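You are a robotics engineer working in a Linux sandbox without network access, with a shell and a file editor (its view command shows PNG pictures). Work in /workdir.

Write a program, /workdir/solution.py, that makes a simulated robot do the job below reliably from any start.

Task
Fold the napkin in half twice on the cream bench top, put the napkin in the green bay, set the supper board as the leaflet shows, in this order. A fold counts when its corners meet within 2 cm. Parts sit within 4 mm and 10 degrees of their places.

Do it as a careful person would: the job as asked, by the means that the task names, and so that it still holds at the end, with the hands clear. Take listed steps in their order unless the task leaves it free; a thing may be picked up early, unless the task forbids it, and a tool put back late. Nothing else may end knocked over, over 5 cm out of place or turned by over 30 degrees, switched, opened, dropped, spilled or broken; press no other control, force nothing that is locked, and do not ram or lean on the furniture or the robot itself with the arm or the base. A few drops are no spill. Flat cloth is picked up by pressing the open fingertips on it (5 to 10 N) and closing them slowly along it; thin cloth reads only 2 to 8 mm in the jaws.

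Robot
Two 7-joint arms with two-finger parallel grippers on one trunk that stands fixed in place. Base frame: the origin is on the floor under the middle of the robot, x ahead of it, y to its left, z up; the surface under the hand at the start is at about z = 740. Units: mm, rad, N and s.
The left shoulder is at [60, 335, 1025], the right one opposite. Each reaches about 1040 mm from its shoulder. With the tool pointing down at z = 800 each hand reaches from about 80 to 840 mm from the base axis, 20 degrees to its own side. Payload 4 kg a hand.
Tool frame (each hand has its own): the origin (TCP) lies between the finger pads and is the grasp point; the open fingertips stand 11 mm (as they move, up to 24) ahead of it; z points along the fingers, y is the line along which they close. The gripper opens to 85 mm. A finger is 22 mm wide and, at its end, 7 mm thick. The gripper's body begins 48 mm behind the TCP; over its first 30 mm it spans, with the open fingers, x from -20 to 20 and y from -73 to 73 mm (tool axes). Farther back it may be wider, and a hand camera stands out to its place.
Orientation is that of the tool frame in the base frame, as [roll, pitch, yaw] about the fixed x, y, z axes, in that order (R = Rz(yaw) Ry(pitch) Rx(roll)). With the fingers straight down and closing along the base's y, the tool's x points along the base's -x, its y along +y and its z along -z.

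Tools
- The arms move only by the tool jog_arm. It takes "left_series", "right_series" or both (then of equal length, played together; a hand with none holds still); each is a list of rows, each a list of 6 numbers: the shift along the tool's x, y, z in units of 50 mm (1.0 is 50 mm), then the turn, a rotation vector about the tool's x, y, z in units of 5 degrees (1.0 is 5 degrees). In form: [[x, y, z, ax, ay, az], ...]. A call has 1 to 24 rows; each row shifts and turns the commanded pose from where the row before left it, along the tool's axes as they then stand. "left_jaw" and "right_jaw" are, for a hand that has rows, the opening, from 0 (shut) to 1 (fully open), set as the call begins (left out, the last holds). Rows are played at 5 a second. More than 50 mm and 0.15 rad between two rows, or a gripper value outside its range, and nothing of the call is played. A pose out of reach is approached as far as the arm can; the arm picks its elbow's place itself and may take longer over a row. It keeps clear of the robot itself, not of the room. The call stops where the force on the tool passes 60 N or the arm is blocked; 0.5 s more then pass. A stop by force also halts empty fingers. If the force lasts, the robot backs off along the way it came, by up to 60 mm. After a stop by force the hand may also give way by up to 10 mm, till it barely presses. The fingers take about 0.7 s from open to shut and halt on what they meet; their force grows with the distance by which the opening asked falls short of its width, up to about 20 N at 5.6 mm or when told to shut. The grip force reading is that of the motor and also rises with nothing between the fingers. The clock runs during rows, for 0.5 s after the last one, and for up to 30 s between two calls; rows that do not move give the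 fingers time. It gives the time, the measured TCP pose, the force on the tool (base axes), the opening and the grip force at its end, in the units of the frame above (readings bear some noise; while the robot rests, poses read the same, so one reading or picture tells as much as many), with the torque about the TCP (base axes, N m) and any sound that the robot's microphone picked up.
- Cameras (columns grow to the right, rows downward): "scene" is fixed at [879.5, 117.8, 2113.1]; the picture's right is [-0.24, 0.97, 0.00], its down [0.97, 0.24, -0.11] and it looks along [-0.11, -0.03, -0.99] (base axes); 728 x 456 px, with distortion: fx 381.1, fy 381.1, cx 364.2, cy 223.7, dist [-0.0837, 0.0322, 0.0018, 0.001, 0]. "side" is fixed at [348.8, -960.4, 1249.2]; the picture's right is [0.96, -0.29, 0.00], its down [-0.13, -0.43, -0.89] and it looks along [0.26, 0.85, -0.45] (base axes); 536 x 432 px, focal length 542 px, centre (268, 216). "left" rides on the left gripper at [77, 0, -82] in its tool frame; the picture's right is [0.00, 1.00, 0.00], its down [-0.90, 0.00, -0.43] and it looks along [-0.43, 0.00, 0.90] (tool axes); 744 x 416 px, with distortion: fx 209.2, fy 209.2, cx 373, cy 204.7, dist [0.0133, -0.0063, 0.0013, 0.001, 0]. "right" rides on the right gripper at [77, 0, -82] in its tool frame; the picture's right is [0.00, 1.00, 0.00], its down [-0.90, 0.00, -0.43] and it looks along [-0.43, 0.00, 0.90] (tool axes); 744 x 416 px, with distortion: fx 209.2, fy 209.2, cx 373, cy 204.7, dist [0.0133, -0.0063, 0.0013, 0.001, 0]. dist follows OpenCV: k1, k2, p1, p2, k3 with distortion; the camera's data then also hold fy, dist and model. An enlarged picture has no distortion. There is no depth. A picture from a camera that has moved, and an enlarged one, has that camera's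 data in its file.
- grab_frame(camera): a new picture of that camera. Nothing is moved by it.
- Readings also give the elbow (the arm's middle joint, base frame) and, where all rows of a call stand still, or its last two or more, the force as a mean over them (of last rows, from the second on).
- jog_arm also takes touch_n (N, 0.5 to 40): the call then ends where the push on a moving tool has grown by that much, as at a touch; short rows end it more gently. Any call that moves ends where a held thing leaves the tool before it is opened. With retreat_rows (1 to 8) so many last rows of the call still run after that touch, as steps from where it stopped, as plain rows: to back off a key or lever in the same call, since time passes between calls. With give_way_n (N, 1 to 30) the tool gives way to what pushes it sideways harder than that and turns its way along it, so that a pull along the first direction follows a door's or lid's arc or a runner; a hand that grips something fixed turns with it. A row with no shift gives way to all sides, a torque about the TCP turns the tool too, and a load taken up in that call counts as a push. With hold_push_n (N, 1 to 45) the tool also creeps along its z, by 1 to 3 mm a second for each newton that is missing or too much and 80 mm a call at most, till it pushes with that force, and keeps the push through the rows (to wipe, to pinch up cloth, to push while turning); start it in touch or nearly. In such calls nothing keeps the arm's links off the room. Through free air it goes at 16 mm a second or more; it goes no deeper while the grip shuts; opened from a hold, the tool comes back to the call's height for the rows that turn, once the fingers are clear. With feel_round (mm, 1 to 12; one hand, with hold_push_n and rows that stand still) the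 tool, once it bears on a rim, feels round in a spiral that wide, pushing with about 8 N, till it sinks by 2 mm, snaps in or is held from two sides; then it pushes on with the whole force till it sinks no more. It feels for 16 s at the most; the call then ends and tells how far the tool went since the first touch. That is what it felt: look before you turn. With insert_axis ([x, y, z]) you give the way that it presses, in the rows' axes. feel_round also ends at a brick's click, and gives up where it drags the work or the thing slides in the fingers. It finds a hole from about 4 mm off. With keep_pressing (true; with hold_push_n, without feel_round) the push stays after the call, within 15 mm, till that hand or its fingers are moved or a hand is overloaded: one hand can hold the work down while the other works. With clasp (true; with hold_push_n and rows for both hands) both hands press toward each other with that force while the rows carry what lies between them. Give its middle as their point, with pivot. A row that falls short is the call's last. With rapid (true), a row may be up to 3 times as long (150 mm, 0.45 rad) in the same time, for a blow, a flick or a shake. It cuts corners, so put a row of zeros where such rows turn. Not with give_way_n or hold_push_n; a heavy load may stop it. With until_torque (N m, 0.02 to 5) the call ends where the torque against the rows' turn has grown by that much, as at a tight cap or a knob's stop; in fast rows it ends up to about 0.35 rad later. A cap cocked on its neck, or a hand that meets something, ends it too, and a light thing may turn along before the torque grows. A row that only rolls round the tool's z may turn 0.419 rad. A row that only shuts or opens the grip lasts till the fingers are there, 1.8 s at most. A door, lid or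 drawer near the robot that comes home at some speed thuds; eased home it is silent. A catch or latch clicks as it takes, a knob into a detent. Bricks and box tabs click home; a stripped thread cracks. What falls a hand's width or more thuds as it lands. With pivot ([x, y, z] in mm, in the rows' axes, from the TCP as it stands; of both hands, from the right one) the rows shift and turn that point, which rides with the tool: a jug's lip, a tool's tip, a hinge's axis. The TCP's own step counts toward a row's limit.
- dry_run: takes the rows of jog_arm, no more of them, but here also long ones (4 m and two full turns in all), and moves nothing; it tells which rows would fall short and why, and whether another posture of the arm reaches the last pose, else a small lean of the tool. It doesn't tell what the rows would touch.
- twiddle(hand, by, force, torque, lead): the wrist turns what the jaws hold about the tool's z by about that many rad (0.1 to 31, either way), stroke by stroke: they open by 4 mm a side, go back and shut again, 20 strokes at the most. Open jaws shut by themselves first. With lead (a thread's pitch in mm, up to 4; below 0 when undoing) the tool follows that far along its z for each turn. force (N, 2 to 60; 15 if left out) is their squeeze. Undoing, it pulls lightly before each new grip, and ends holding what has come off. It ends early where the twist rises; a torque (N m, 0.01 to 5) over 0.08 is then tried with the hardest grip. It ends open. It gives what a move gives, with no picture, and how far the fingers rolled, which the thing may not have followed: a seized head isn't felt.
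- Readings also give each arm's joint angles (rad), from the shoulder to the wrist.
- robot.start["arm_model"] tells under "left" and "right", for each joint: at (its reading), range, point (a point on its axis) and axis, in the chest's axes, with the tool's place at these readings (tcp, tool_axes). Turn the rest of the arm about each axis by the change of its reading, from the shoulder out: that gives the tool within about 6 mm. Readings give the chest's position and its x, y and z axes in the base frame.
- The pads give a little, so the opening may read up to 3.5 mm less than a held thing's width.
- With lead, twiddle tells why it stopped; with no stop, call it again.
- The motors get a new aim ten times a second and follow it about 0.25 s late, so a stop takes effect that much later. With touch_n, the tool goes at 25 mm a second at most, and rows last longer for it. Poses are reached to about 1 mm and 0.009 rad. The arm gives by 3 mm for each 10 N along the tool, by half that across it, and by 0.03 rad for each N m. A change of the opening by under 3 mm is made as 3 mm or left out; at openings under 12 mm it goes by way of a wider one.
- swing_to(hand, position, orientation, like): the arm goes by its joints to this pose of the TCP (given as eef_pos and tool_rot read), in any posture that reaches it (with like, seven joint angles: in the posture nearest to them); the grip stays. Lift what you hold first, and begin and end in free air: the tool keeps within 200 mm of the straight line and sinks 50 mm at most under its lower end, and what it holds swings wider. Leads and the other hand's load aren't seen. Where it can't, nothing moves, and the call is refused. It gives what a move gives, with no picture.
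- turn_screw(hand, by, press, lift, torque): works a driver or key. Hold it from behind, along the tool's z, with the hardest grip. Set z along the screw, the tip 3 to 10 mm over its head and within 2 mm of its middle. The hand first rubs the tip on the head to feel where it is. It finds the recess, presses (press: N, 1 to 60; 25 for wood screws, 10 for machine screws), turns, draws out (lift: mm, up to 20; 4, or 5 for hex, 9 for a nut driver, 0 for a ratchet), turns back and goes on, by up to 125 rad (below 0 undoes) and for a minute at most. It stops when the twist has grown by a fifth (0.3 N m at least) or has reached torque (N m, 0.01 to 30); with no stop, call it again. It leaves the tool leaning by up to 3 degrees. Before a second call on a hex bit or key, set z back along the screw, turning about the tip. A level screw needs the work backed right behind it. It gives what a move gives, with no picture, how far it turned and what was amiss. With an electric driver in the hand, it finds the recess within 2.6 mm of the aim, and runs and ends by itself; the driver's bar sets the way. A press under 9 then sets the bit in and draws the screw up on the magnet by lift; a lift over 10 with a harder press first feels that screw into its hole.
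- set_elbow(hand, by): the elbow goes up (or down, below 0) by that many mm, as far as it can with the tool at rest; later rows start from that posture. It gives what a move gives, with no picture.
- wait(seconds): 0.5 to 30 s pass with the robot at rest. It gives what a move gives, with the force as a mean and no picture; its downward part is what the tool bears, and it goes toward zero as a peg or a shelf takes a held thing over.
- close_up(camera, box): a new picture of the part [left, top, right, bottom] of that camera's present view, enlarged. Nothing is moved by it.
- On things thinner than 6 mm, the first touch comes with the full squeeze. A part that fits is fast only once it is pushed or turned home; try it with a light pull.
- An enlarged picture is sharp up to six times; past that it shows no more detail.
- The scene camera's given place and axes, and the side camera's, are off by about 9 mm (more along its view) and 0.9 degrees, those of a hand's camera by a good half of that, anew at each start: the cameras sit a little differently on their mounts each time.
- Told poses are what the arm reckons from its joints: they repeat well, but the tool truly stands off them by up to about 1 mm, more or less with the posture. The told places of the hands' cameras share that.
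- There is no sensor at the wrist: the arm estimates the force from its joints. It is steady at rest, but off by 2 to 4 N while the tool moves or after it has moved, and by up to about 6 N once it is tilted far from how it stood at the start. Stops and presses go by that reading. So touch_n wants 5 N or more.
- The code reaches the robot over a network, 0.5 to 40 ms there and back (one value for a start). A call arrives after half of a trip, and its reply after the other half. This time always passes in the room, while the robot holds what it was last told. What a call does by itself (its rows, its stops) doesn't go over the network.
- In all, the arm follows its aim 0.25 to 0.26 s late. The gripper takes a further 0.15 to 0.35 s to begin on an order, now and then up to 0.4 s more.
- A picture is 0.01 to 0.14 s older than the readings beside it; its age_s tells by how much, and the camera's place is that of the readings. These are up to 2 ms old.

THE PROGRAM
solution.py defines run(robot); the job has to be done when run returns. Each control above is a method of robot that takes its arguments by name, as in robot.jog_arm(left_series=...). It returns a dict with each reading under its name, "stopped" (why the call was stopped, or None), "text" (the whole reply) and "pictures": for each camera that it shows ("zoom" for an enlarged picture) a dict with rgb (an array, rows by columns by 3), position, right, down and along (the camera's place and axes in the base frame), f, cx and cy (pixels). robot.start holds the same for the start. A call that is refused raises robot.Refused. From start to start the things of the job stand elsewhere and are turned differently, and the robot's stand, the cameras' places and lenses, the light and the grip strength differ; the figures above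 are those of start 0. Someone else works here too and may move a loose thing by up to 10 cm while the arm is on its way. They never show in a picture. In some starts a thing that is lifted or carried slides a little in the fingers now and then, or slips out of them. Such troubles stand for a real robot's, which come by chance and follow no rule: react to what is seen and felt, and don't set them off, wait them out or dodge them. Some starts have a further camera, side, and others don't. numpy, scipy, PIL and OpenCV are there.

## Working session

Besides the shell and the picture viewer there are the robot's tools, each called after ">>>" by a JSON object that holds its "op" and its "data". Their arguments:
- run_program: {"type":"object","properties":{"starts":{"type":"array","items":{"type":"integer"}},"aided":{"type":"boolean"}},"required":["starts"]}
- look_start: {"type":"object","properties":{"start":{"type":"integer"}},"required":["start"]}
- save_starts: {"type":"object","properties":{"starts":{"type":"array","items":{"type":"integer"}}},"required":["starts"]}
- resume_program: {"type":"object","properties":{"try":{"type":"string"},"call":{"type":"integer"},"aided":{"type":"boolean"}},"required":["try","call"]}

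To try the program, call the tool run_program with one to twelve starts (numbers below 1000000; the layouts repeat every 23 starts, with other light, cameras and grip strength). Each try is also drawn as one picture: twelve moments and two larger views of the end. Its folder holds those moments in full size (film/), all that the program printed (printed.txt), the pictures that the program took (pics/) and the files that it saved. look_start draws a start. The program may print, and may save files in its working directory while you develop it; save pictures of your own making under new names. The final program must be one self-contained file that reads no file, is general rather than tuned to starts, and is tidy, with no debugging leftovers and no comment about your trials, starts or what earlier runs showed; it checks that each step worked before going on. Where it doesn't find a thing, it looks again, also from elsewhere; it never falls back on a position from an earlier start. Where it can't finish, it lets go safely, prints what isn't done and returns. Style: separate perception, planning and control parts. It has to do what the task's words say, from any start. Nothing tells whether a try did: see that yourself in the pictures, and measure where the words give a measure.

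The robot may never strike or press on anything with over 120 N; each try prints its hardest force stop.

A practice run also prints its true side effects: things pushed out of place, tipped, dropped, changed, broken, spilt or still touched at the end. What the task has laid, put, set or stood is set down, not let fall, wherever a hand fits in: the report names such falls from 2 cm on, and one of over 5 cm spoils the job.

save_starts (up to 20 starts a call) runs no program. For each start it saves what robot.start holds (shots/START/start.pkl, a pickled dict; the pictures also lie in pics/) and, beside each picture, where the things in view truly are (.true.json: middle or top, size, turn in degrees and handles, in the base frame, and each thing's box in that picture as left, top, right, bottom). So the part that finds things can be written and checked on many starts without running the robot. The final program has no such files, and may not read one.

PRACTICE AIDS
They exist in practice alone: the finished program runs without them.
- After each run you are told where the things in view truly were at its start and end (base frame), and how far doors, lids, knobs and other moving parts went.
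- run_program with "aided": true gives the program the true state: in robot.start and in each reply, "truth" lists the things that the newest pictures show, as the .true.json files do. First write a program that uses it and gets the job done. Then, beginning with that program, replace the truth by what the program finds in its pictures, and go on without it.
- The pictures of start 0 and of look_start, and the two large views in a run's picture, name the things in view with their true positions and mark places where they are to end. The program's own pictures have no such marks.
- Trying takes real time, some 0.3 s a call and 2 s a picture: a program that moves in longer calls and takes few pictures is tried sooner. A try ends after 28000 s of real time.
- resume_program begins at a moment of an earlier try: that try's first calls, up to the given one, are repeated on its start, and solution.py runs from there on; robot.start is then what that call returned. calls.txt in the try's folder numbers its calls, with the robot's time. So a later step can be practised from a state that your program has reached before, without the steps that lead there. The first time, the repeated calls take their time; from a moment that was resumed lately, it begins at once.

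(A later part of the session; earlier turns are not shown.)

```bash
cd /workdir && ls && wc -l src/*.py devlib.py dev_*.py
```

```text
__pycache__
cal031.pkl
cal036.pkl
clothlib.py
cm.py
dev.py
dev_board.py
dev_cloth.py
dev_load.py
devlib.py
e52.py
e55.py
e56.py
e57.py
e62.py
e63.py
e64.py
e67.py
e69.py
e70.py
e71.py
e72.py
e73.py
e74.py
e75.py
e76.py
e78.py
e80.py
e82.py
e83.py
e84.py
e85.py
ed.py
ex.py
exp.py
exp_fold2.py
facelib.py
geo.py
lg.py
lib0.py
log.txt
lx.sh
mk.sh
mont.py
om.py
pics
pk.py
runs
shots
solution.py
src
src_073
src_077
src_079
src_082
src_085
start0
t1.py
t10.py
t11.py
t12.py
t13.py
t14.py
t15.py
t2.py
t20.py
t21.py
t22.py
t23.py
t24.py
t25.py
t26.py
t3.py
t30.py
t31.py
t32.py
t33.py
t34.py
t35.py
t36.py
t4.py
t5.py
t6.py
t7.py
t8.py
t9.py
tru.py
v
   127 src/1_geometry.py
   128 src/2_things.py
   425 src/3_perception.py
   229 src/4_perception_cloth.py
   190 src/5_planning.py
   365 src/6_planning_cloth.py
   214 src/7_control.py
   313 src/8_job_board.py
   334 src/9_job_cloth.py
   103 devlib.py
     8 dev_board.py
    10 dev_cloth.py
     9 dev_load.py
  2455 total
```

```bash
cd /workdir && cat src/1*.py src/2*.py src/3*.py
```

```text
"""Folds a napkin twice, lays it in the green bay and sets the supper board.

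Parts of this file: geometry, knowledge of the things, perception, planning, control, the job.
Lengths are in mm and angles in rad. Heights named z count from the floor, others from the bench.
"""
from dataclasses import dataclass, replace
from itertools import permutations, product

import cv2
import numpy as np
from scipy.optimize import least_squares
from scipy.spatial.transform import Rotation

# ======================================================================================
# Geometry
# ======================================================================================

TOP = 740.0
UP = np.array([0.0, 0.0, 1.0])
HANDS = ("left", "right")
SIDES = (1, -1)     # the sign of y on each hand's side


class Failure(Exception):
    """A step could not be done."""


class Unseen(Failure):
    """A thing does not show where it was looked for."""


def other(hand):
    return HANDS[1 - HANDS.index(hand)]


def rot(vector):
    return Rotation.from_rotvec(vector).as_matrix()


def rotvec(matrix):
    return Rotation.from_matrix(matrix).as_rotvec()


def spin(angle):
    return rot(UP * angle)


def norm(vector):
    return float(np.linalg.norm(vector))


def unit(vector):
    return np.asarray(vector, float) / max(norm(vector), 1e-9)


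def wrap(angle, period=2 * np.pi):
    return (angle + period / 2) % period - period / 2


def bearing(vector):
    vector = np.asarray(vector, float)
    return np.arctan2(vector[..., 1], vector[..., 0])


def toward(angle):
    return np.stack([np.cos(angle), np.sin(angle), 0.0 * angle], -1)


def flat(vector):
    return np.array([vector[0], vector[1], 0.0])


def above(point, height=0.0):
    """The point at this height over the bench top."""
    return np.array([point[0], point[1], TOP + height])


@dataclass
class Pose:
    """A place and a set of axes (as columns)."""
    p: np.ndarray
    R: np.ndarray

    @staticmethod
    def level(point, yaw, height=0.0):
        return Pose(above(point, height), spin(yaw))

    @property
    def yaw(self):
        return bearing(self.R[:, 0])

    def out(self, local):
        return np.asarray(local, float) @ self.R.T + self.p

    def into(self, points):
        return (np.asarray(points, float) - self.p) @ self.R

    def __matmul__(self, other):
        return Pose(self.out(other.p), self.R @ other.R)

    def inverse(self):
        return Pose(-self.p @ self.R, self.R.T)

    def moved(self, shift):
        return Pose(self.p + shift, self.R)

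    def raised(self, height):
        return self.moved(UP * height)

    def turned(self, angle):
        return Pose(self.p, self.R @ spin(angle))

    def along(self, x, y=0.0, z=0.0):
        return Pose(self.out([x, y, z]), self.R)

    def blend(self, other, share):
        return Pose(self.p + share * (other.p - self.p),
                    self.R @ rot(share * rotvec(self.R.T @ other.R)))


def lathe(profile, count=48):
    """Points on a solid of revolution about z, from its (radius, height) profile."""
    angle = np.linspace(0, 2 * np.pi, count, endpoint=False)
    return np.vstack([np.c_[r * np.cos(angle), r * np.sin(angle), np.full(count, h)]
                      for r, h in profile])


# ======================================================================================
# Knowledge of the things
# ======================================================================================

BENCH_SIZE = (700.0, 1200.0)
BENCH_COLOUR = (0.09, 0.13)

SIDE = 314.0        # of the napkin
CELL = SIDE / 8     # between its white lines
HEM = 37.0          # from the last of them to its edge
HALF_FOLDED = 150.5     # from a fold to the edges that meet
STRIP = (HALF_FOLDED, 308.0)
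SQUARE = (HALF_FOLDED, HALF_FOLDED)
DIAGONAL = SIDE * np.sqrt(2)
SQUARE_DIAGONAL = HALF_FOLDED * np.sqrt(2)
INSET = 33.0        # how far within a corner it is pinched

# The board's x runs from the bay to the seats, its y away from the carrot's slot.
BOARD_HALF = (205.0, 108.0)
DECK = 12.0
RIM = 4.0
BAY_MIDDLE = (-100.0, 0.0, DECK)
BAY_HALF = 96.5
BAY_WALL = 26.0
SEAT_RINGS = ((50, 68, 24.3), (160, 68, 23.3), (105, 35, 16.8), (50, -12, 23.3), (160, -12, 23.3))
SLOT = (105, -78, 60.0, 15.5)
SOCKET_FLOOR = 18.0
SOCKET_TOP = 34.0


@dataclass(frozen=True, eq=False)
class Kind:
    """A sort of loose part. Its frame stands on the surface under it, with z up."""
    name: str
    colour: str
    pieces: tuple               # convex sets of points whose outlines show; the first has the colour
    radius: float
    height: float
    grip_width: float = 0.0
    grip_height: float = 0.0    # how far down the fingertips go
    fill: tuple = (0.7, 1.0)    # least and greatest share of the first piece that has the colour
    gap: float = 3.0            # how far apart the scraps of that colour lie
    proof: float = 0.45         # the share of its outlines that a picture has to bear out
    period: float = 0.0         # the turn after which it looks the same; 0 if any turn will do
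    star: tuple = ()            # radius, height and bearing of a point of its stars


def turned(*profiles):
    return tuple(lathe(profile) for profile in profiles)


def carrot_points():
    """The carrot on its side, pointing along x, about the middle of its length."""
    points = lathe(((7.0, -54.5), (13.0, -47.5), (6.1, 49.0), (2.6, 54.5)))
    return points[:, [2, 0, 1]] @ rot([0, 0.072, 0]).T + [0, 0, 9.3]


CLEMENTINE = Kind("clementine", "orange",
                  turned([(24 * np.cos(t), 19.3 + 21.3 * np.sin(t)) for t in np.linspace(-1.2, 1.3, 21)]),
                  24.5, 40, 49, 11, proof=0.3)
PIE = Kind("mince pie", "filling", turned([(20.6, 22.7)], [(27, 18), (27.3, 19.7), (26.3, 20.4)]),
           27.5, 23, 55, 8, fill=(0.25, 0.8), gap=7, period=2 * np.pi / 5, star=(14.5, 23, np.pi / 2))
CARROT = Kind("carrot", "orange", (carrot_points(),), 13, 26, 21, 4, period=2 * np.pi)
HOLDER = Kind("candle holder", "gold",
              turned([(22.2, 0.5), (22.2, 4.8), (11.8, 33.8)], [(11.8, 33.8)], [(8.2, 33.8)],
                     [(11.8, 17.7), (11.8, 33.8)]),
              22.5, SOCKET_TOP, 24, 14, fill=(0.5, 1.0), proof=0.25)
CANDLE = Kind("candle", "green", turned([(7.8, 0.3), (7.8, 45.6), (3.2, 51.6)]), 8, 58, 16, 25, proof=0.25)
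RING = Kind("candle ring", "red", turned([(15.7, 0), (15.7, 8.8)], [(8.6, 8.8)]),
            16, 9, 32, 1.5, fill=(0.25, 0.88), gap=9, period=np.pi / 3, star=(12.3, 9, 0))
BOTTLE = Kind("milk bottle", "red",
              turned([(15.2, 81.5), (15.2, 90.7), (14.2, 91.7)], [(23.3, 0), (23.3, 55.6)]),
              23.5, 92, 31, 74, fill=(0.88, 1.0))
REST = Kind("candle rest", "brown", turned([(20, 0), (20, 16)], [(8.5, 16)]), 20, 16, fill=(0.6, 1.0))
KINDS = (CLEMENTINE, PIE, CARROT, HOLDER, CANDLE, RING, BOTTLE, REST)


@dataclass(frozen=True, eq=False)
class Step:
    """A part and where it goes, in the board's frame."""
    kind: Kind
    seat: tuple
    sink: float = RIM       # how deep it sinks into its seat
    play: float = 1.5       # how far to try to each side if it meets the rim
    stacked: bool = False   # whether it goes on the part before it
    turn: float = 0.0

    def pose(self, board):
        return board @ Pose(np.array(self.seat, float), spin(self.turn))


LEAFLET = (Step(CLEMENTINE, (105, 35, DECK)),
           Step(PIE, (50, -12, DECK)),
           Step(PIE, (160, -12, DECK)),
           Step(CARROT, (105, -78, DECK), play=0),
           Step(HOLDER, (160, 68, DECK)),
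           Step(CANDLE, (160, 68, DECK + SOCKET_FLOOR), SOCKET_TOP - SOCKET_FLOOR, 0.8, True),
           Step(RING, (160, 68, DECK + SOCKET_TOP), SOCKET_FLOOR + CANDLE.height - SOCKET_TOP, 0.9, True),
           Step(BOTTLE, (50, 68, DECK)))


@dataclass(eq=False)
class Part:
    kind: Kind
    pose: Pose
    support: float = 0.0    # the share of its outlines that the picture bears out


def same_spot(part, second):
    return norm(flat(part.pose.p - second.pose.p)) < 0.8 * (part.kind.radius + second.kind.radius)


def footprint(kind):
    """Points round the underside of a part."""
    return kind.pieces[0][::6] if kind is CARROT else lathe(((kind.radius, 0),), 12)


def closing_steps(kind):
    """The openings by which the fingers close on a part; a pie takes only a slow, light squeeze."""
    return (58.0, 54.5, 51.2, 48.0) if kind is PIE else (kind.grip_width - 10,)


def squeezed(kind, axis, width):
    """The shape of a part between fingers that close along this axis: a pie gives, the others don't."""
    give = max(0.0, 1 - (width + 1.5) / kind.grip_width) if kind is PIE else 0.0
    return replace(kind, pieces=tuple(piece - give * np.outer(piece @ axis, axis) for piece in kind.pieces))


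# ======================================================================================
# Perception
# ======================================================================================

LEVER = 200.0   # turns are fitted as arcs at this radius, so that all unknowns are in mm


class View:
    """An undistorted picture, with its camera's place corrected and its colour cast removed."""

    def __init__(self, picture, mount, tint):
        axes = np.array([picture[key] for key in ("right", "down", "along")]).T
        self.told = Pose(np.array(picture["position"], float), rot(rotvec(axes)))
        self.f = picture["f"]
        self.centre = np.array([picture["cx"], picture["cy"]])
        self.rgb = np.asarray(picture["rgb"], np.float32)
        soft = cv2.GaussianBlur(self.rgb + 6, (0, 0), 1.0)
        self.red = np.log(soft[..., 0] / soft[..., 1]) - np.float32(tint[0])
        self.yellow = np.log(soft[..., 1] / soft[..., 2]) - np.float32(tint[1])
        self.light = np.log(soft.mean(2))
        self.remount(mount)

    def remount(self, mount):
        self.eye = self.told @ Pose(mount[:3], rot(mount[3:6] / LEVER))

    def project(self, points):
        local = self.eye.into(points)
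        return self.centre + self.f * local[..., :2] / np.maximum(local[..., 2:], 1.0)

    def rays(self, pixels):
        pixels = np.asarray(pixels, float)
        ones = np.ones(pixels.shape[:-1] + (1,))
        return np.concatenate([(pixels - self.centre) / self.f, ones], -1) @ self.eye.R.T

    def ground(self, pixels, z):
        """Where the rays of these pixels pass the height z."""
        rays = self.rays(pixels)
        reach = (z - self.eye.p[2]) / np.minimum(rays[..., 2], -0.05)
        return self.eye.p + rays * reach[..., None]

    def pixel_size(self, point):
        return self.eye.into(point)[2] / self.f

    def sample(self, image, points):
        """The image at a two-dimensional array of points; nan outside the picture."""
        pixels = np.clip(self.project(points), -9, 9999).astype(np.float32)
        return cv2.remap(np.asarray(image, np.float32), pixels[..., 0], pixels[..., 1],
                         cv2.INTER_LINEAR, borderValue=np.nan)

    def mask(self, colour):
        red, yellow = self.red, self.yellow
        if colour == "orange":
            mask = (red > 0.36) & (yellow > 0.4) & (yellow < 2.3 * red) & (red + yellow > 0.9)
        elif colour == "gold":
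            mask = (yellow > 0.45) & (yellow > 2.4 * red) & (red > 0)
        elif colour == "green":
            mask = red < -0.15
        elif colour == "red":
            mask = (red > 0.55) & (yellow < 0.25) | (red > 0.33) & (yellow < 0.02)
        elif colour == "filling":
            size = int(17 * self.f / (self.eye.p[2] - TOP - 20)) | 1
            crust, shine = (cv2.morphologyEx(image, cv2.MORPH_CLOSE, np.ones((size, size), np.uint8),
                                             borderType=cv2.BORDER_CONSTANT, borderValue=0)
                            for image in (yellow, self.light))
            darker = shine - self.light
            mask = (crust > 0.33) & (red > -0.07) & (darker > np.where(yellow < 0.6 * crust, 0.2, 0.55))
        else:
            mask = (red > 0.2) & (red < 0.55) & (yellow < 0.95 * red) & (yellow > -0.12)
        return mask.astype(np.uint8)


def grid(frame, half_x, half_y, step):
    """Points on a frame's xy plane; the first index runs along x, the second along y."""
    xs, ys = (np.arange(-half + step / 2, half, step) for half in (half_x, half_y))
    x, y = np.meshgrid(xs, ys, indexing="ij")
    return frame.out(np.dstack([x, y, np.zeros_like(x)]))


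def disc(diameter):
    size = 2 * int(diameter / 2) + 1
    return cv2.getStructuringElement(cv2.MORPH_ELLIPSE, (size, size))


# ---------------------------------------------------------------- bench and board

def find_board(view):
    """The rough pose of the board from its square green bay, or None."""
    best, best_area = None, 0.8 * (2 * BAY_HALF) ** 2
    for contour in cv2.findContours(view.mask("green"), cv2.RETR_EXTERNAL, cv2.CHAIN_APPROX_NONE)[0]:
        outline = view.ground(contour[:, 0], TOP + DECK + 5)[:, :2].astype(np.float32)
        middle, sides, degrees = cv2.minAreaRect(outline)
        area = cv2.contourArea(outline)
        if area > best_area and max(abs(side - 2 * BAY_HALF) for side in sides) < 22:
            best, best_area = (middle, np.radians(degrees)), area
    if best is None:
        return None

    def wood(yaw):
        points = grid(Pose.level(above(best[0]) + 205 * toward(yaw), yaw, DECK), 90, 90, 10)
        red, yellow = view.sample(view.red, points), view.sample(view.yellow, points)
        return np.mean((red > 0.15) & (red < 0.5) & (yellow > 0.19))

    yaw = max(best[1] + np.arange(4) * np.pi / 2, key=wood)
    if wood(yaw) < 0.45:
        return None
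    return Pose.level(above(best[0]) - BAY_MIDDLE[0] * toward(yaw), yaw)


def bench_colour(view, board):
    """The usual colour round the board, which is that of the bench top."""
    points = grid(board, 380, 260, 8)
    local = np.abs(board.into(points))
    outside = (local[..., 0] > BOARD_HALF[0] + 20) | (local[..., 1] > BOARD_HALF[1] + 20)
    red, yellow, light = (view.sample(image, points)[outside]
                          for image in (view.red, view.yellow, view.light))
    usable = light > np.nanmedian(light) - 0.25
    colours = np.c_[red[usable], yellow[usable]]
    colour = np.median(colours, 0)
    for reach in (0.08, 0.04, 0.03):
        near = np.abs(colours - colour).max(1) < reach
        colour = colours[near].mean(0) if near.any() else colour
    return colour


def find_bench(view, board):
    """The bench's frame: x points away from the robot across the top, y along it."""
    red, yellow = bench_colour(view, board)
    cream = ((np.abs(cv2.GaussianBlur(view.red, (0, 0), 1.2) - red) < 0.045)
             & (np.abs(cv2.GaussianBlur(view.yellow, (0, 0), 1.2) - yellow) < 0.05))

    def best_at(yaw, step):
        points = grid(Pose.level(board.p, yaw), 700, 1150, step)
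        votes = np.nan_to_num(view.sample(cream, points) - 0.5)
        votes[np.all(np.abs(board.into(points)[..., :2]) < BOARD_HALF, -1)] = 0.5
        size = tuple(int(round(side / step)) for side in BENCH_SIZE[::-1])
        score = cv2.boxFilter(votes, -1, size, borderType=cv2.BORDER_CONSTANT)
        index = np.unravel_index(np.argmax(score), score.shape)
        shift = [-step / 2 * (1 - count % 2) for count in size[::-1]] + [0]
        return score[index], Pose.level(points[index] + spin(yaw) @ shift, yaw)

    yaws = bearing(board.p) + np.radians(np.arange(-90, 90, 3))
    rough = max((best_at(yaw, 15) for yaw in yaws), key=lambda found: found[0])[1]
    yaws = rough.yaw + np.radians(np.arange(-3, 3.1, 0.5))
    return max((best_at(yaw, 5) for yaw in yaws), key=lambda found: found[0])[1]


def board_edges():
    """Rows of x, y, outward normal, upper and lower height along the board's upright faces."""
    rows = []

    def circle(x, y, radius, sign):
        for normal in lathe(((1, 0),), 40)[:, :2]:
            rows.append([*([x, y] + radius * normal), *(sign * normal), DECK + RIM - 0.4, DECK])

    def box(x, y, half, sign, upper, lower, sides=((1, 0), (0, 1), (-1, 0), (0, -1))):
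        for normal in np.array(sides):
            count = int(np.abs(normal[::-1]) @ half / 3.5)
            for along in np.linspace(-0.85, 0.85, count):
                rows.append([*([x, y] + (normal + along * normal[::-1]) * half),
                             *(sign * normal), upper, lower])

    for x, y, radius in SEAT_RINGS:
        circle(x, y, radius, -1)
        circle(x, y, radius + 3.4, 1)
    box(*SLOT[:2], np.array(SLOT[2:]), -1, DECK + RIM - 0.5, DECK)
    box(*SLOT[:2], np.array(SLOT[2:]) + 3, 1, DECK + RIM - 0.5, DECK)
    box(*BAY_MIDDLE[:2], np.full(2, BAY_HALF), -1, BAY_WALL - 1.5, DECK)
    box(*BAY_MIDDLE[:2], np.full(2, BAY_HALF + 5.7), 1, BAY_WALL - 1.5, DECK, ((1, 0),))
    box(0, 0, np.array(BOARD_HALF), 1, DECK - 2, 0.7)
    return np.array(rows)


BOARD_EDGES = board_edges()


def edge_points(view, board, edges):
    """Where these faces end against the paler surface beside them, and their normals."""
    points = board.out(edges[:, [0, 1, 4]])
    normals = np.c_[edges[:, 2:4], np.zeros(len(edges))] @ board.R.T
    facing = ((view.told.p - points) * normals).sum(1) > 0
    points[facing, 2] = TOP + edges[facing, 5]
    return points, normals


def snap_edges(view, board, reach):
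    """The board's edges that show within reach of where they should, and their pixels."""
    points, normals = edge_points(view, board, BOARD_EDGES)
    steps, step = np.linspace(-reach, reach, 31, retstep=True)
    profile = view.sample(view.red, points[:, None] + normals[:, None] * steps[:, None])
    half = max(1, int(round(0.6 / step)))
    drop = np.nan_to_num(profile[:, :-2 * half] - profile[:, 2 * half:])
    index = drop[:, 1:-1].argmax(1) + 1
    before, peak, after = (drop[np.arange(len(drop)), index + k] for k in (-1, 0, 1))
    fine = np.clip((before - after) / (2 * (before - 2 * peak + after) - 1e-9), -1, 1)
    found = (np.isfinite(profile).all(1) & (peak > 0.04) & (peak >= np.maximum(before, after))
             & (profile.max(1) > 0.2) & (profile.max(1) < 0.6))
    pixels = view.project(points + normals * (steps[index + half] + fine * step)[:, None])
    return BOARD_EDGES[found], pixels[found]


def fit_board(views, board, mount, reaches, free_board=True, free_mount=False):
    """Fits the board's pose, the camera's mount, or both to the edges in these views.

    Returns the board, the mount and how many edge points agree with them.
    """
    state = np.r_[board.p[:2], board.yaw * LEVER, mount]
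    free = np.r_[[free_board] * 3, [free_mount] * 6]
    agree = 0

    def apply(values):
        state[free] = values
        for view in views:
            view.remount(state[3:])
        return Pose.level(state[:2], state[2] / LEVER)

    def misses(values, matches):
        pose, out = apply(values), []
        for view, (edges, pixels) in zip(views, matches):
            points, normals = edge_points(view, pose, edges)
            out.append(((view.ground(pixels, points[:, 2]) - points) * normals).sum(1))
        return np.concatenate(out)

    for reach in reaches:
        board = apply(state[free])
        matches = [snap_edges(view, board, reach) for view in views]
        if sum(len(edges) for edges, _ in matches) < 40:
            return board, state[3:], 0
        fit = least_squares(misses, state[free], args=(matches,), loss="cauchy",
                            f_scale=reach / 6, max_nfev=10)
        board, agree = apply(fit.x), int(np.sum(np.abs(fit.fun) < 0.5))
    return board, state[3:], agree


# ---------------------------------------------------------------- loose parts

COMPASS = lathe(((1, 0),), 48)[:, :2]


@dataclass
class Blob:
    """A patch of one colour: how far it extends each way, in pixels."""
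    extent: np.ndarray
    middle: np.ndarray
    area: float
    fill: float


def blobs(view, kind):
    """The patches of a kind's colour in a view; scraps that lie close together count as one."""
    pixel = (view.eye.p[2] - TOP) / view.f
    mask = cv2.morphologyEx(view.mask(kind.colour), cv2.MORPH_OPEN, disc(min(5, 1.2 / pixel)))
    count, labels, boxes, _ = cv2.connectedComponentsWithStats(cv2.dilate(mask, disc(kind.gap / pixel)))
    found = []
    for label in range(1, count):
        if boxes[label, cv2.CC_STAT_AREA] * pixel ** 2 < 100:
            continue
        pixels = cv2.findNonZero(mask * (labels == label))
        hull = cv2.convexHull(pixels)
        moments = cv2.moments(hull)
        if moments["m00"] * pixel ** 2 > 80:
            found.append(Blob((hull[:, 0] @ COMPASS.T).max(0) + 0.5,
                              np.array([moments["m10"], moments["m01"]]) / moments["m00"],
                              moments["m00"], min(1.0, len(pixels) / moments["m00"])))
    return found


def nudged(kind, pose, motions, amounts):
    """The pose after so much of each motion: a shift and a turn about the part's middle."""
    twist = amounts @ motions
    middle, turn = pose.out(kind.pieces[0].mean(0)), rot(twist[3:] / 50)
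    return Pose(middle + turn @ (pose.p - middle) + twist[:3], turn @ pose.R)


def fit_blob(view, kind, pose, blob, motions):
    """Moves a part till its patch holds the blob snugly. Returns the pose and the misfit."""
    scale = view.pixel_size(pose.out(kind.pieces[0].mean(0)))

    def misses(amounts):
        points = nudged(kind, pose, motions, amounts).out(kind.pieces[0])
        beyond = ((view.project(points) @ COMPASS.T).max(0) - blob.extent) * scale
        return np.r_[np.where(beyond > 0, np.log1p(np.abs(beyond)), beyond), 0.01 * amounts]

    fit = least_squares(misses, np.zeros(len(motions)), max_nfev=20)
    return nudged(kind, pose, motions, fit.x), float(np.mean(np.abs(fit.fun)))


def outline(view, points, count=60):
    """Evenly spaced points on the outline of a convex set, and its outward normals there."""
    pixels = view.project(points)
    ring = cv2.convexHull(pixels.astype(np.float32), returnPoints=False)[:, 0]
    ring = np.r_[ring, ring[0]]
    sides = np.diff(pixels[ring], axis=0)
    ends = np.r_[0, np.cumsum(np.linalg.norm(sides, axis=1) + 1e-9)]
    spots = (np.arange(count) + 0.5) / count * ends[-1]
    side = np.searchsorted(ends, spots) - 1
    share = ((spots - ends[side]) / np.diff(ends)[side])[:, None]
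    normals = sides[side][:, ::-1] * [1, -1] / np.diff(ends)[side, None]
    return points[ring[side]] * (1 - share) + points[ring[side + 1]] * share, normals


def snap_outlines(view, kind, pose, reach):
    """Points of the part's outlines, their normals, and the strongest edge near each."""
    points, normals = map(np.vstack, zip(*(outline(view, pose.out(piece)) for piece in kind.pieces)))
    scale = view.pixel_size(points.mean(0))
    steps, step = np.linspace(-1, 1, 25, retstep=True)
    span = max(reach / scale, 2.5) + 1
    probes = (view.project(points)[:, None] + normals[:, None] * span * steps[:, None]).astype(np.float32)
    half = max(1, int(round(1 / (span * step))))
    change = 0
    for image in (view.light, view.red, view.yellow):
        profile = cv2.remap(image, probes[..., 0], probes[..., 1], cv2.INTER_LINEAR, borderValue=np.nan)
        change = change + np.nan_to_num(profile[:, 2 * half:] - profile[:, :-2 * half]) ** 2
    change = np.sqrt(change)
    index = change[:, 1:-1].argmax(1) + 1
    before, peak, after = (change[np.arange(len(change)), index + k] for k in (-1, 0, 1))
    fine = np.clip((before - after) / (2 * (before - 2 * peak + after) - 1e-9), -1, 1)
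    found = (peak > 0.045) & (peak >= np.maximum(before, after))
    pixels = view.project(points) + normals * (span * (steps[index + half] + fine * step))[:, None]
    return pose.into(points[found]), normals[found], pixels[found], len(points)


def fit_outlines(view, kind, pose, motions, reaches=(2.5, 1.5, 1.0)):
    """Moves a part till its outlines lie on the picture's edges."""
    scale = view.pixel_size(pose.out(kind.pieces[0].mean(0)))
    support = 0.0
    for reach in reaches:
        local, normals, pixels, count = snap_outlines(view, kind, pose, reach)
        if len(local) < 15:
            return Part(kind, pose)

        def misses(amounts):
            points = nudged(kind, pose, motions, amounts).out(local)
            return np.r_[((view.project(points) - pixels) * normals).sum(1) * scale, 0.02 * amounts]

        fit = least_squares(misses, np.zeros(len(motions)), loss="cauchy",
                            f_scale=max(reach / 4, scale / 2), max_nfev=12)
        pose = nudged(kind, pose, motions, fit.x)
        support = np.sum(np.abs(fit.fun[:len(local)]) < 0.4 + 0.7 * scale) / count
    return Part(kind, pose, float(support))


def star_turn(view, kind, pose):
    """The turn of a starred part about its z that its stars show, and how clearly they do."""
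    radius, height, point = kind.star
    circles = lathe([(radius + offset, height) for offset in (-1, 0, 1)], 120).reshape(3, 120, 3)
    level = view.sample(view.yellow, pose.out(circles)).mean(0)
    if np.isnan(level).mean() > 0.3:
        return 0.0, 0.0
    count = round(2 * np.pi / kind.period)
    wave = np.nan_to_num(level - np.nanmean(level)) @ np.exp(2j * np.pi * count * np.arange(120) / 120)
    return wrap(np.angle(wave) / count - point, kind.period), abs(wave) / 60


def resting_motions(kind):
    return np.eye(6)[[0, 1, 5] if kind is CARROT else [0, 1]]


def sliding_motions(kind, tool):
    """How a part can move between a tool's fingers."""
    shifts = np.c_[tool.R.T, np.zeros((3, 3))]
    return shifts if kind is CLEMENTINE else np.vstack([shifts, np.r_[0, 0, 0, tool.R[:, 1]]])


def surround(part, margin):
    """Points that enclose a part with this much to spare."""
    return part.pose.out(np.vstack(part.kind.pieces))[::4, None] + lathe(((margin, 0),), 4)


def shows_colour(view, part):
    """Whether the picture has the part's colour where the part is thought to be."""
    hull = cv2.convexHull(view.project(part.pose.out(part.kind.pieces[0])).round().astype(np.int32))
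    inside = cv2.fillConvexPoly(np.zeros(view.red.shape, np.uint8), hull, 1) > 0
    return inside.any() and view.mask(part.kind.colour)[inside].mean() > 0.3 * part.kind.fill[0]


def track_part(view, part, motions):
    """Follows a part that may have moved a little, or a good deal, since it was last seen."""
    kind = part.kind
    best = fit_outlines(view, kind, part.pose, motions)
    if best.support < 0.75:
        for blob in blobs(view, kind):
            pose, misfit = fit_blob(view, kind, part.pose, blob, motions)
            if misfit < 1.5 and norm(pose.p - part.pose.p) < 25:
                best = max(best, fit_outlines(view, kind, pose, motions), key=lambda fit: fit.support)
    return best if best.support > (0.35 if shows_colour(view, best) else 0.65) else None


def with_star_turn(view, part):
    """A resting part turned as its stars show, or None if it should have stars and shows none."""
    if part is None or not part.kind.star:
        return part
    turn, clarity = star_turn(view, part.kind, part.pose)
    return replace(part, pose=Pose(part.pose.p, part.pose.R @ spin(turn))) if clarity > 0.07 else None


def floor_height(board, point):
    """The height of the surface under a point."""
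    return DECK if np.all(np.abs(board.into(point)[:2]) < BOARD_HALF) else 0.0


def find_parts(view, board):
    """The parts that rest the right way up on the bench or the board."""
    found = []
    for kind in KINDS:
        patch, motions = kind.pieces[0], resting_motions(kind)
        for blob in blobs(view, kind):
            height = floor_height(board, view.ground(blob.middle, TOP + DECK / 2 + patch[:, 2].mean()))
            spot = view.ground(blob.middle, TOP + height + patch[:, 2].mean())
            yaws = [0.0]
            if kind is CARROT:
                widths = blob.extent + np.roll(blob.extent, len(COMPASS) // 2)
                ahead = view.ground(blob.middle + 9 * COMPASS[np.argmax(widths)], spot[2])
                yaws = bearing(ahead - spot) + np.array([0, np.pi])
            guesses = [Pose.level(spot, yaw, height) for yaw in yaws]
            model = view.project(guesses[0].out(patch)).astype(np.float32)
            share = blob.area / max(cv2.contourArea(cv2.convexHull(model)), 1)
            if not (kind.fill[0] <= blob.fill <= kind.fill[1] and 0.5 < share < 1.35):
                continue
            pose, misfit = min((fit_blob(view, kind, guess, blob, motions) for guess in guesses),
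                               key=lambda pair: pair[1])
            if misfit < 1.0 + 0.5 * view.pixel_size(spot):
                found.append(with_star_turn(view, fit_outlines(view, kind, pose, motions)))
    return [part for part in found if part and part.support > part.kind.proof]
```

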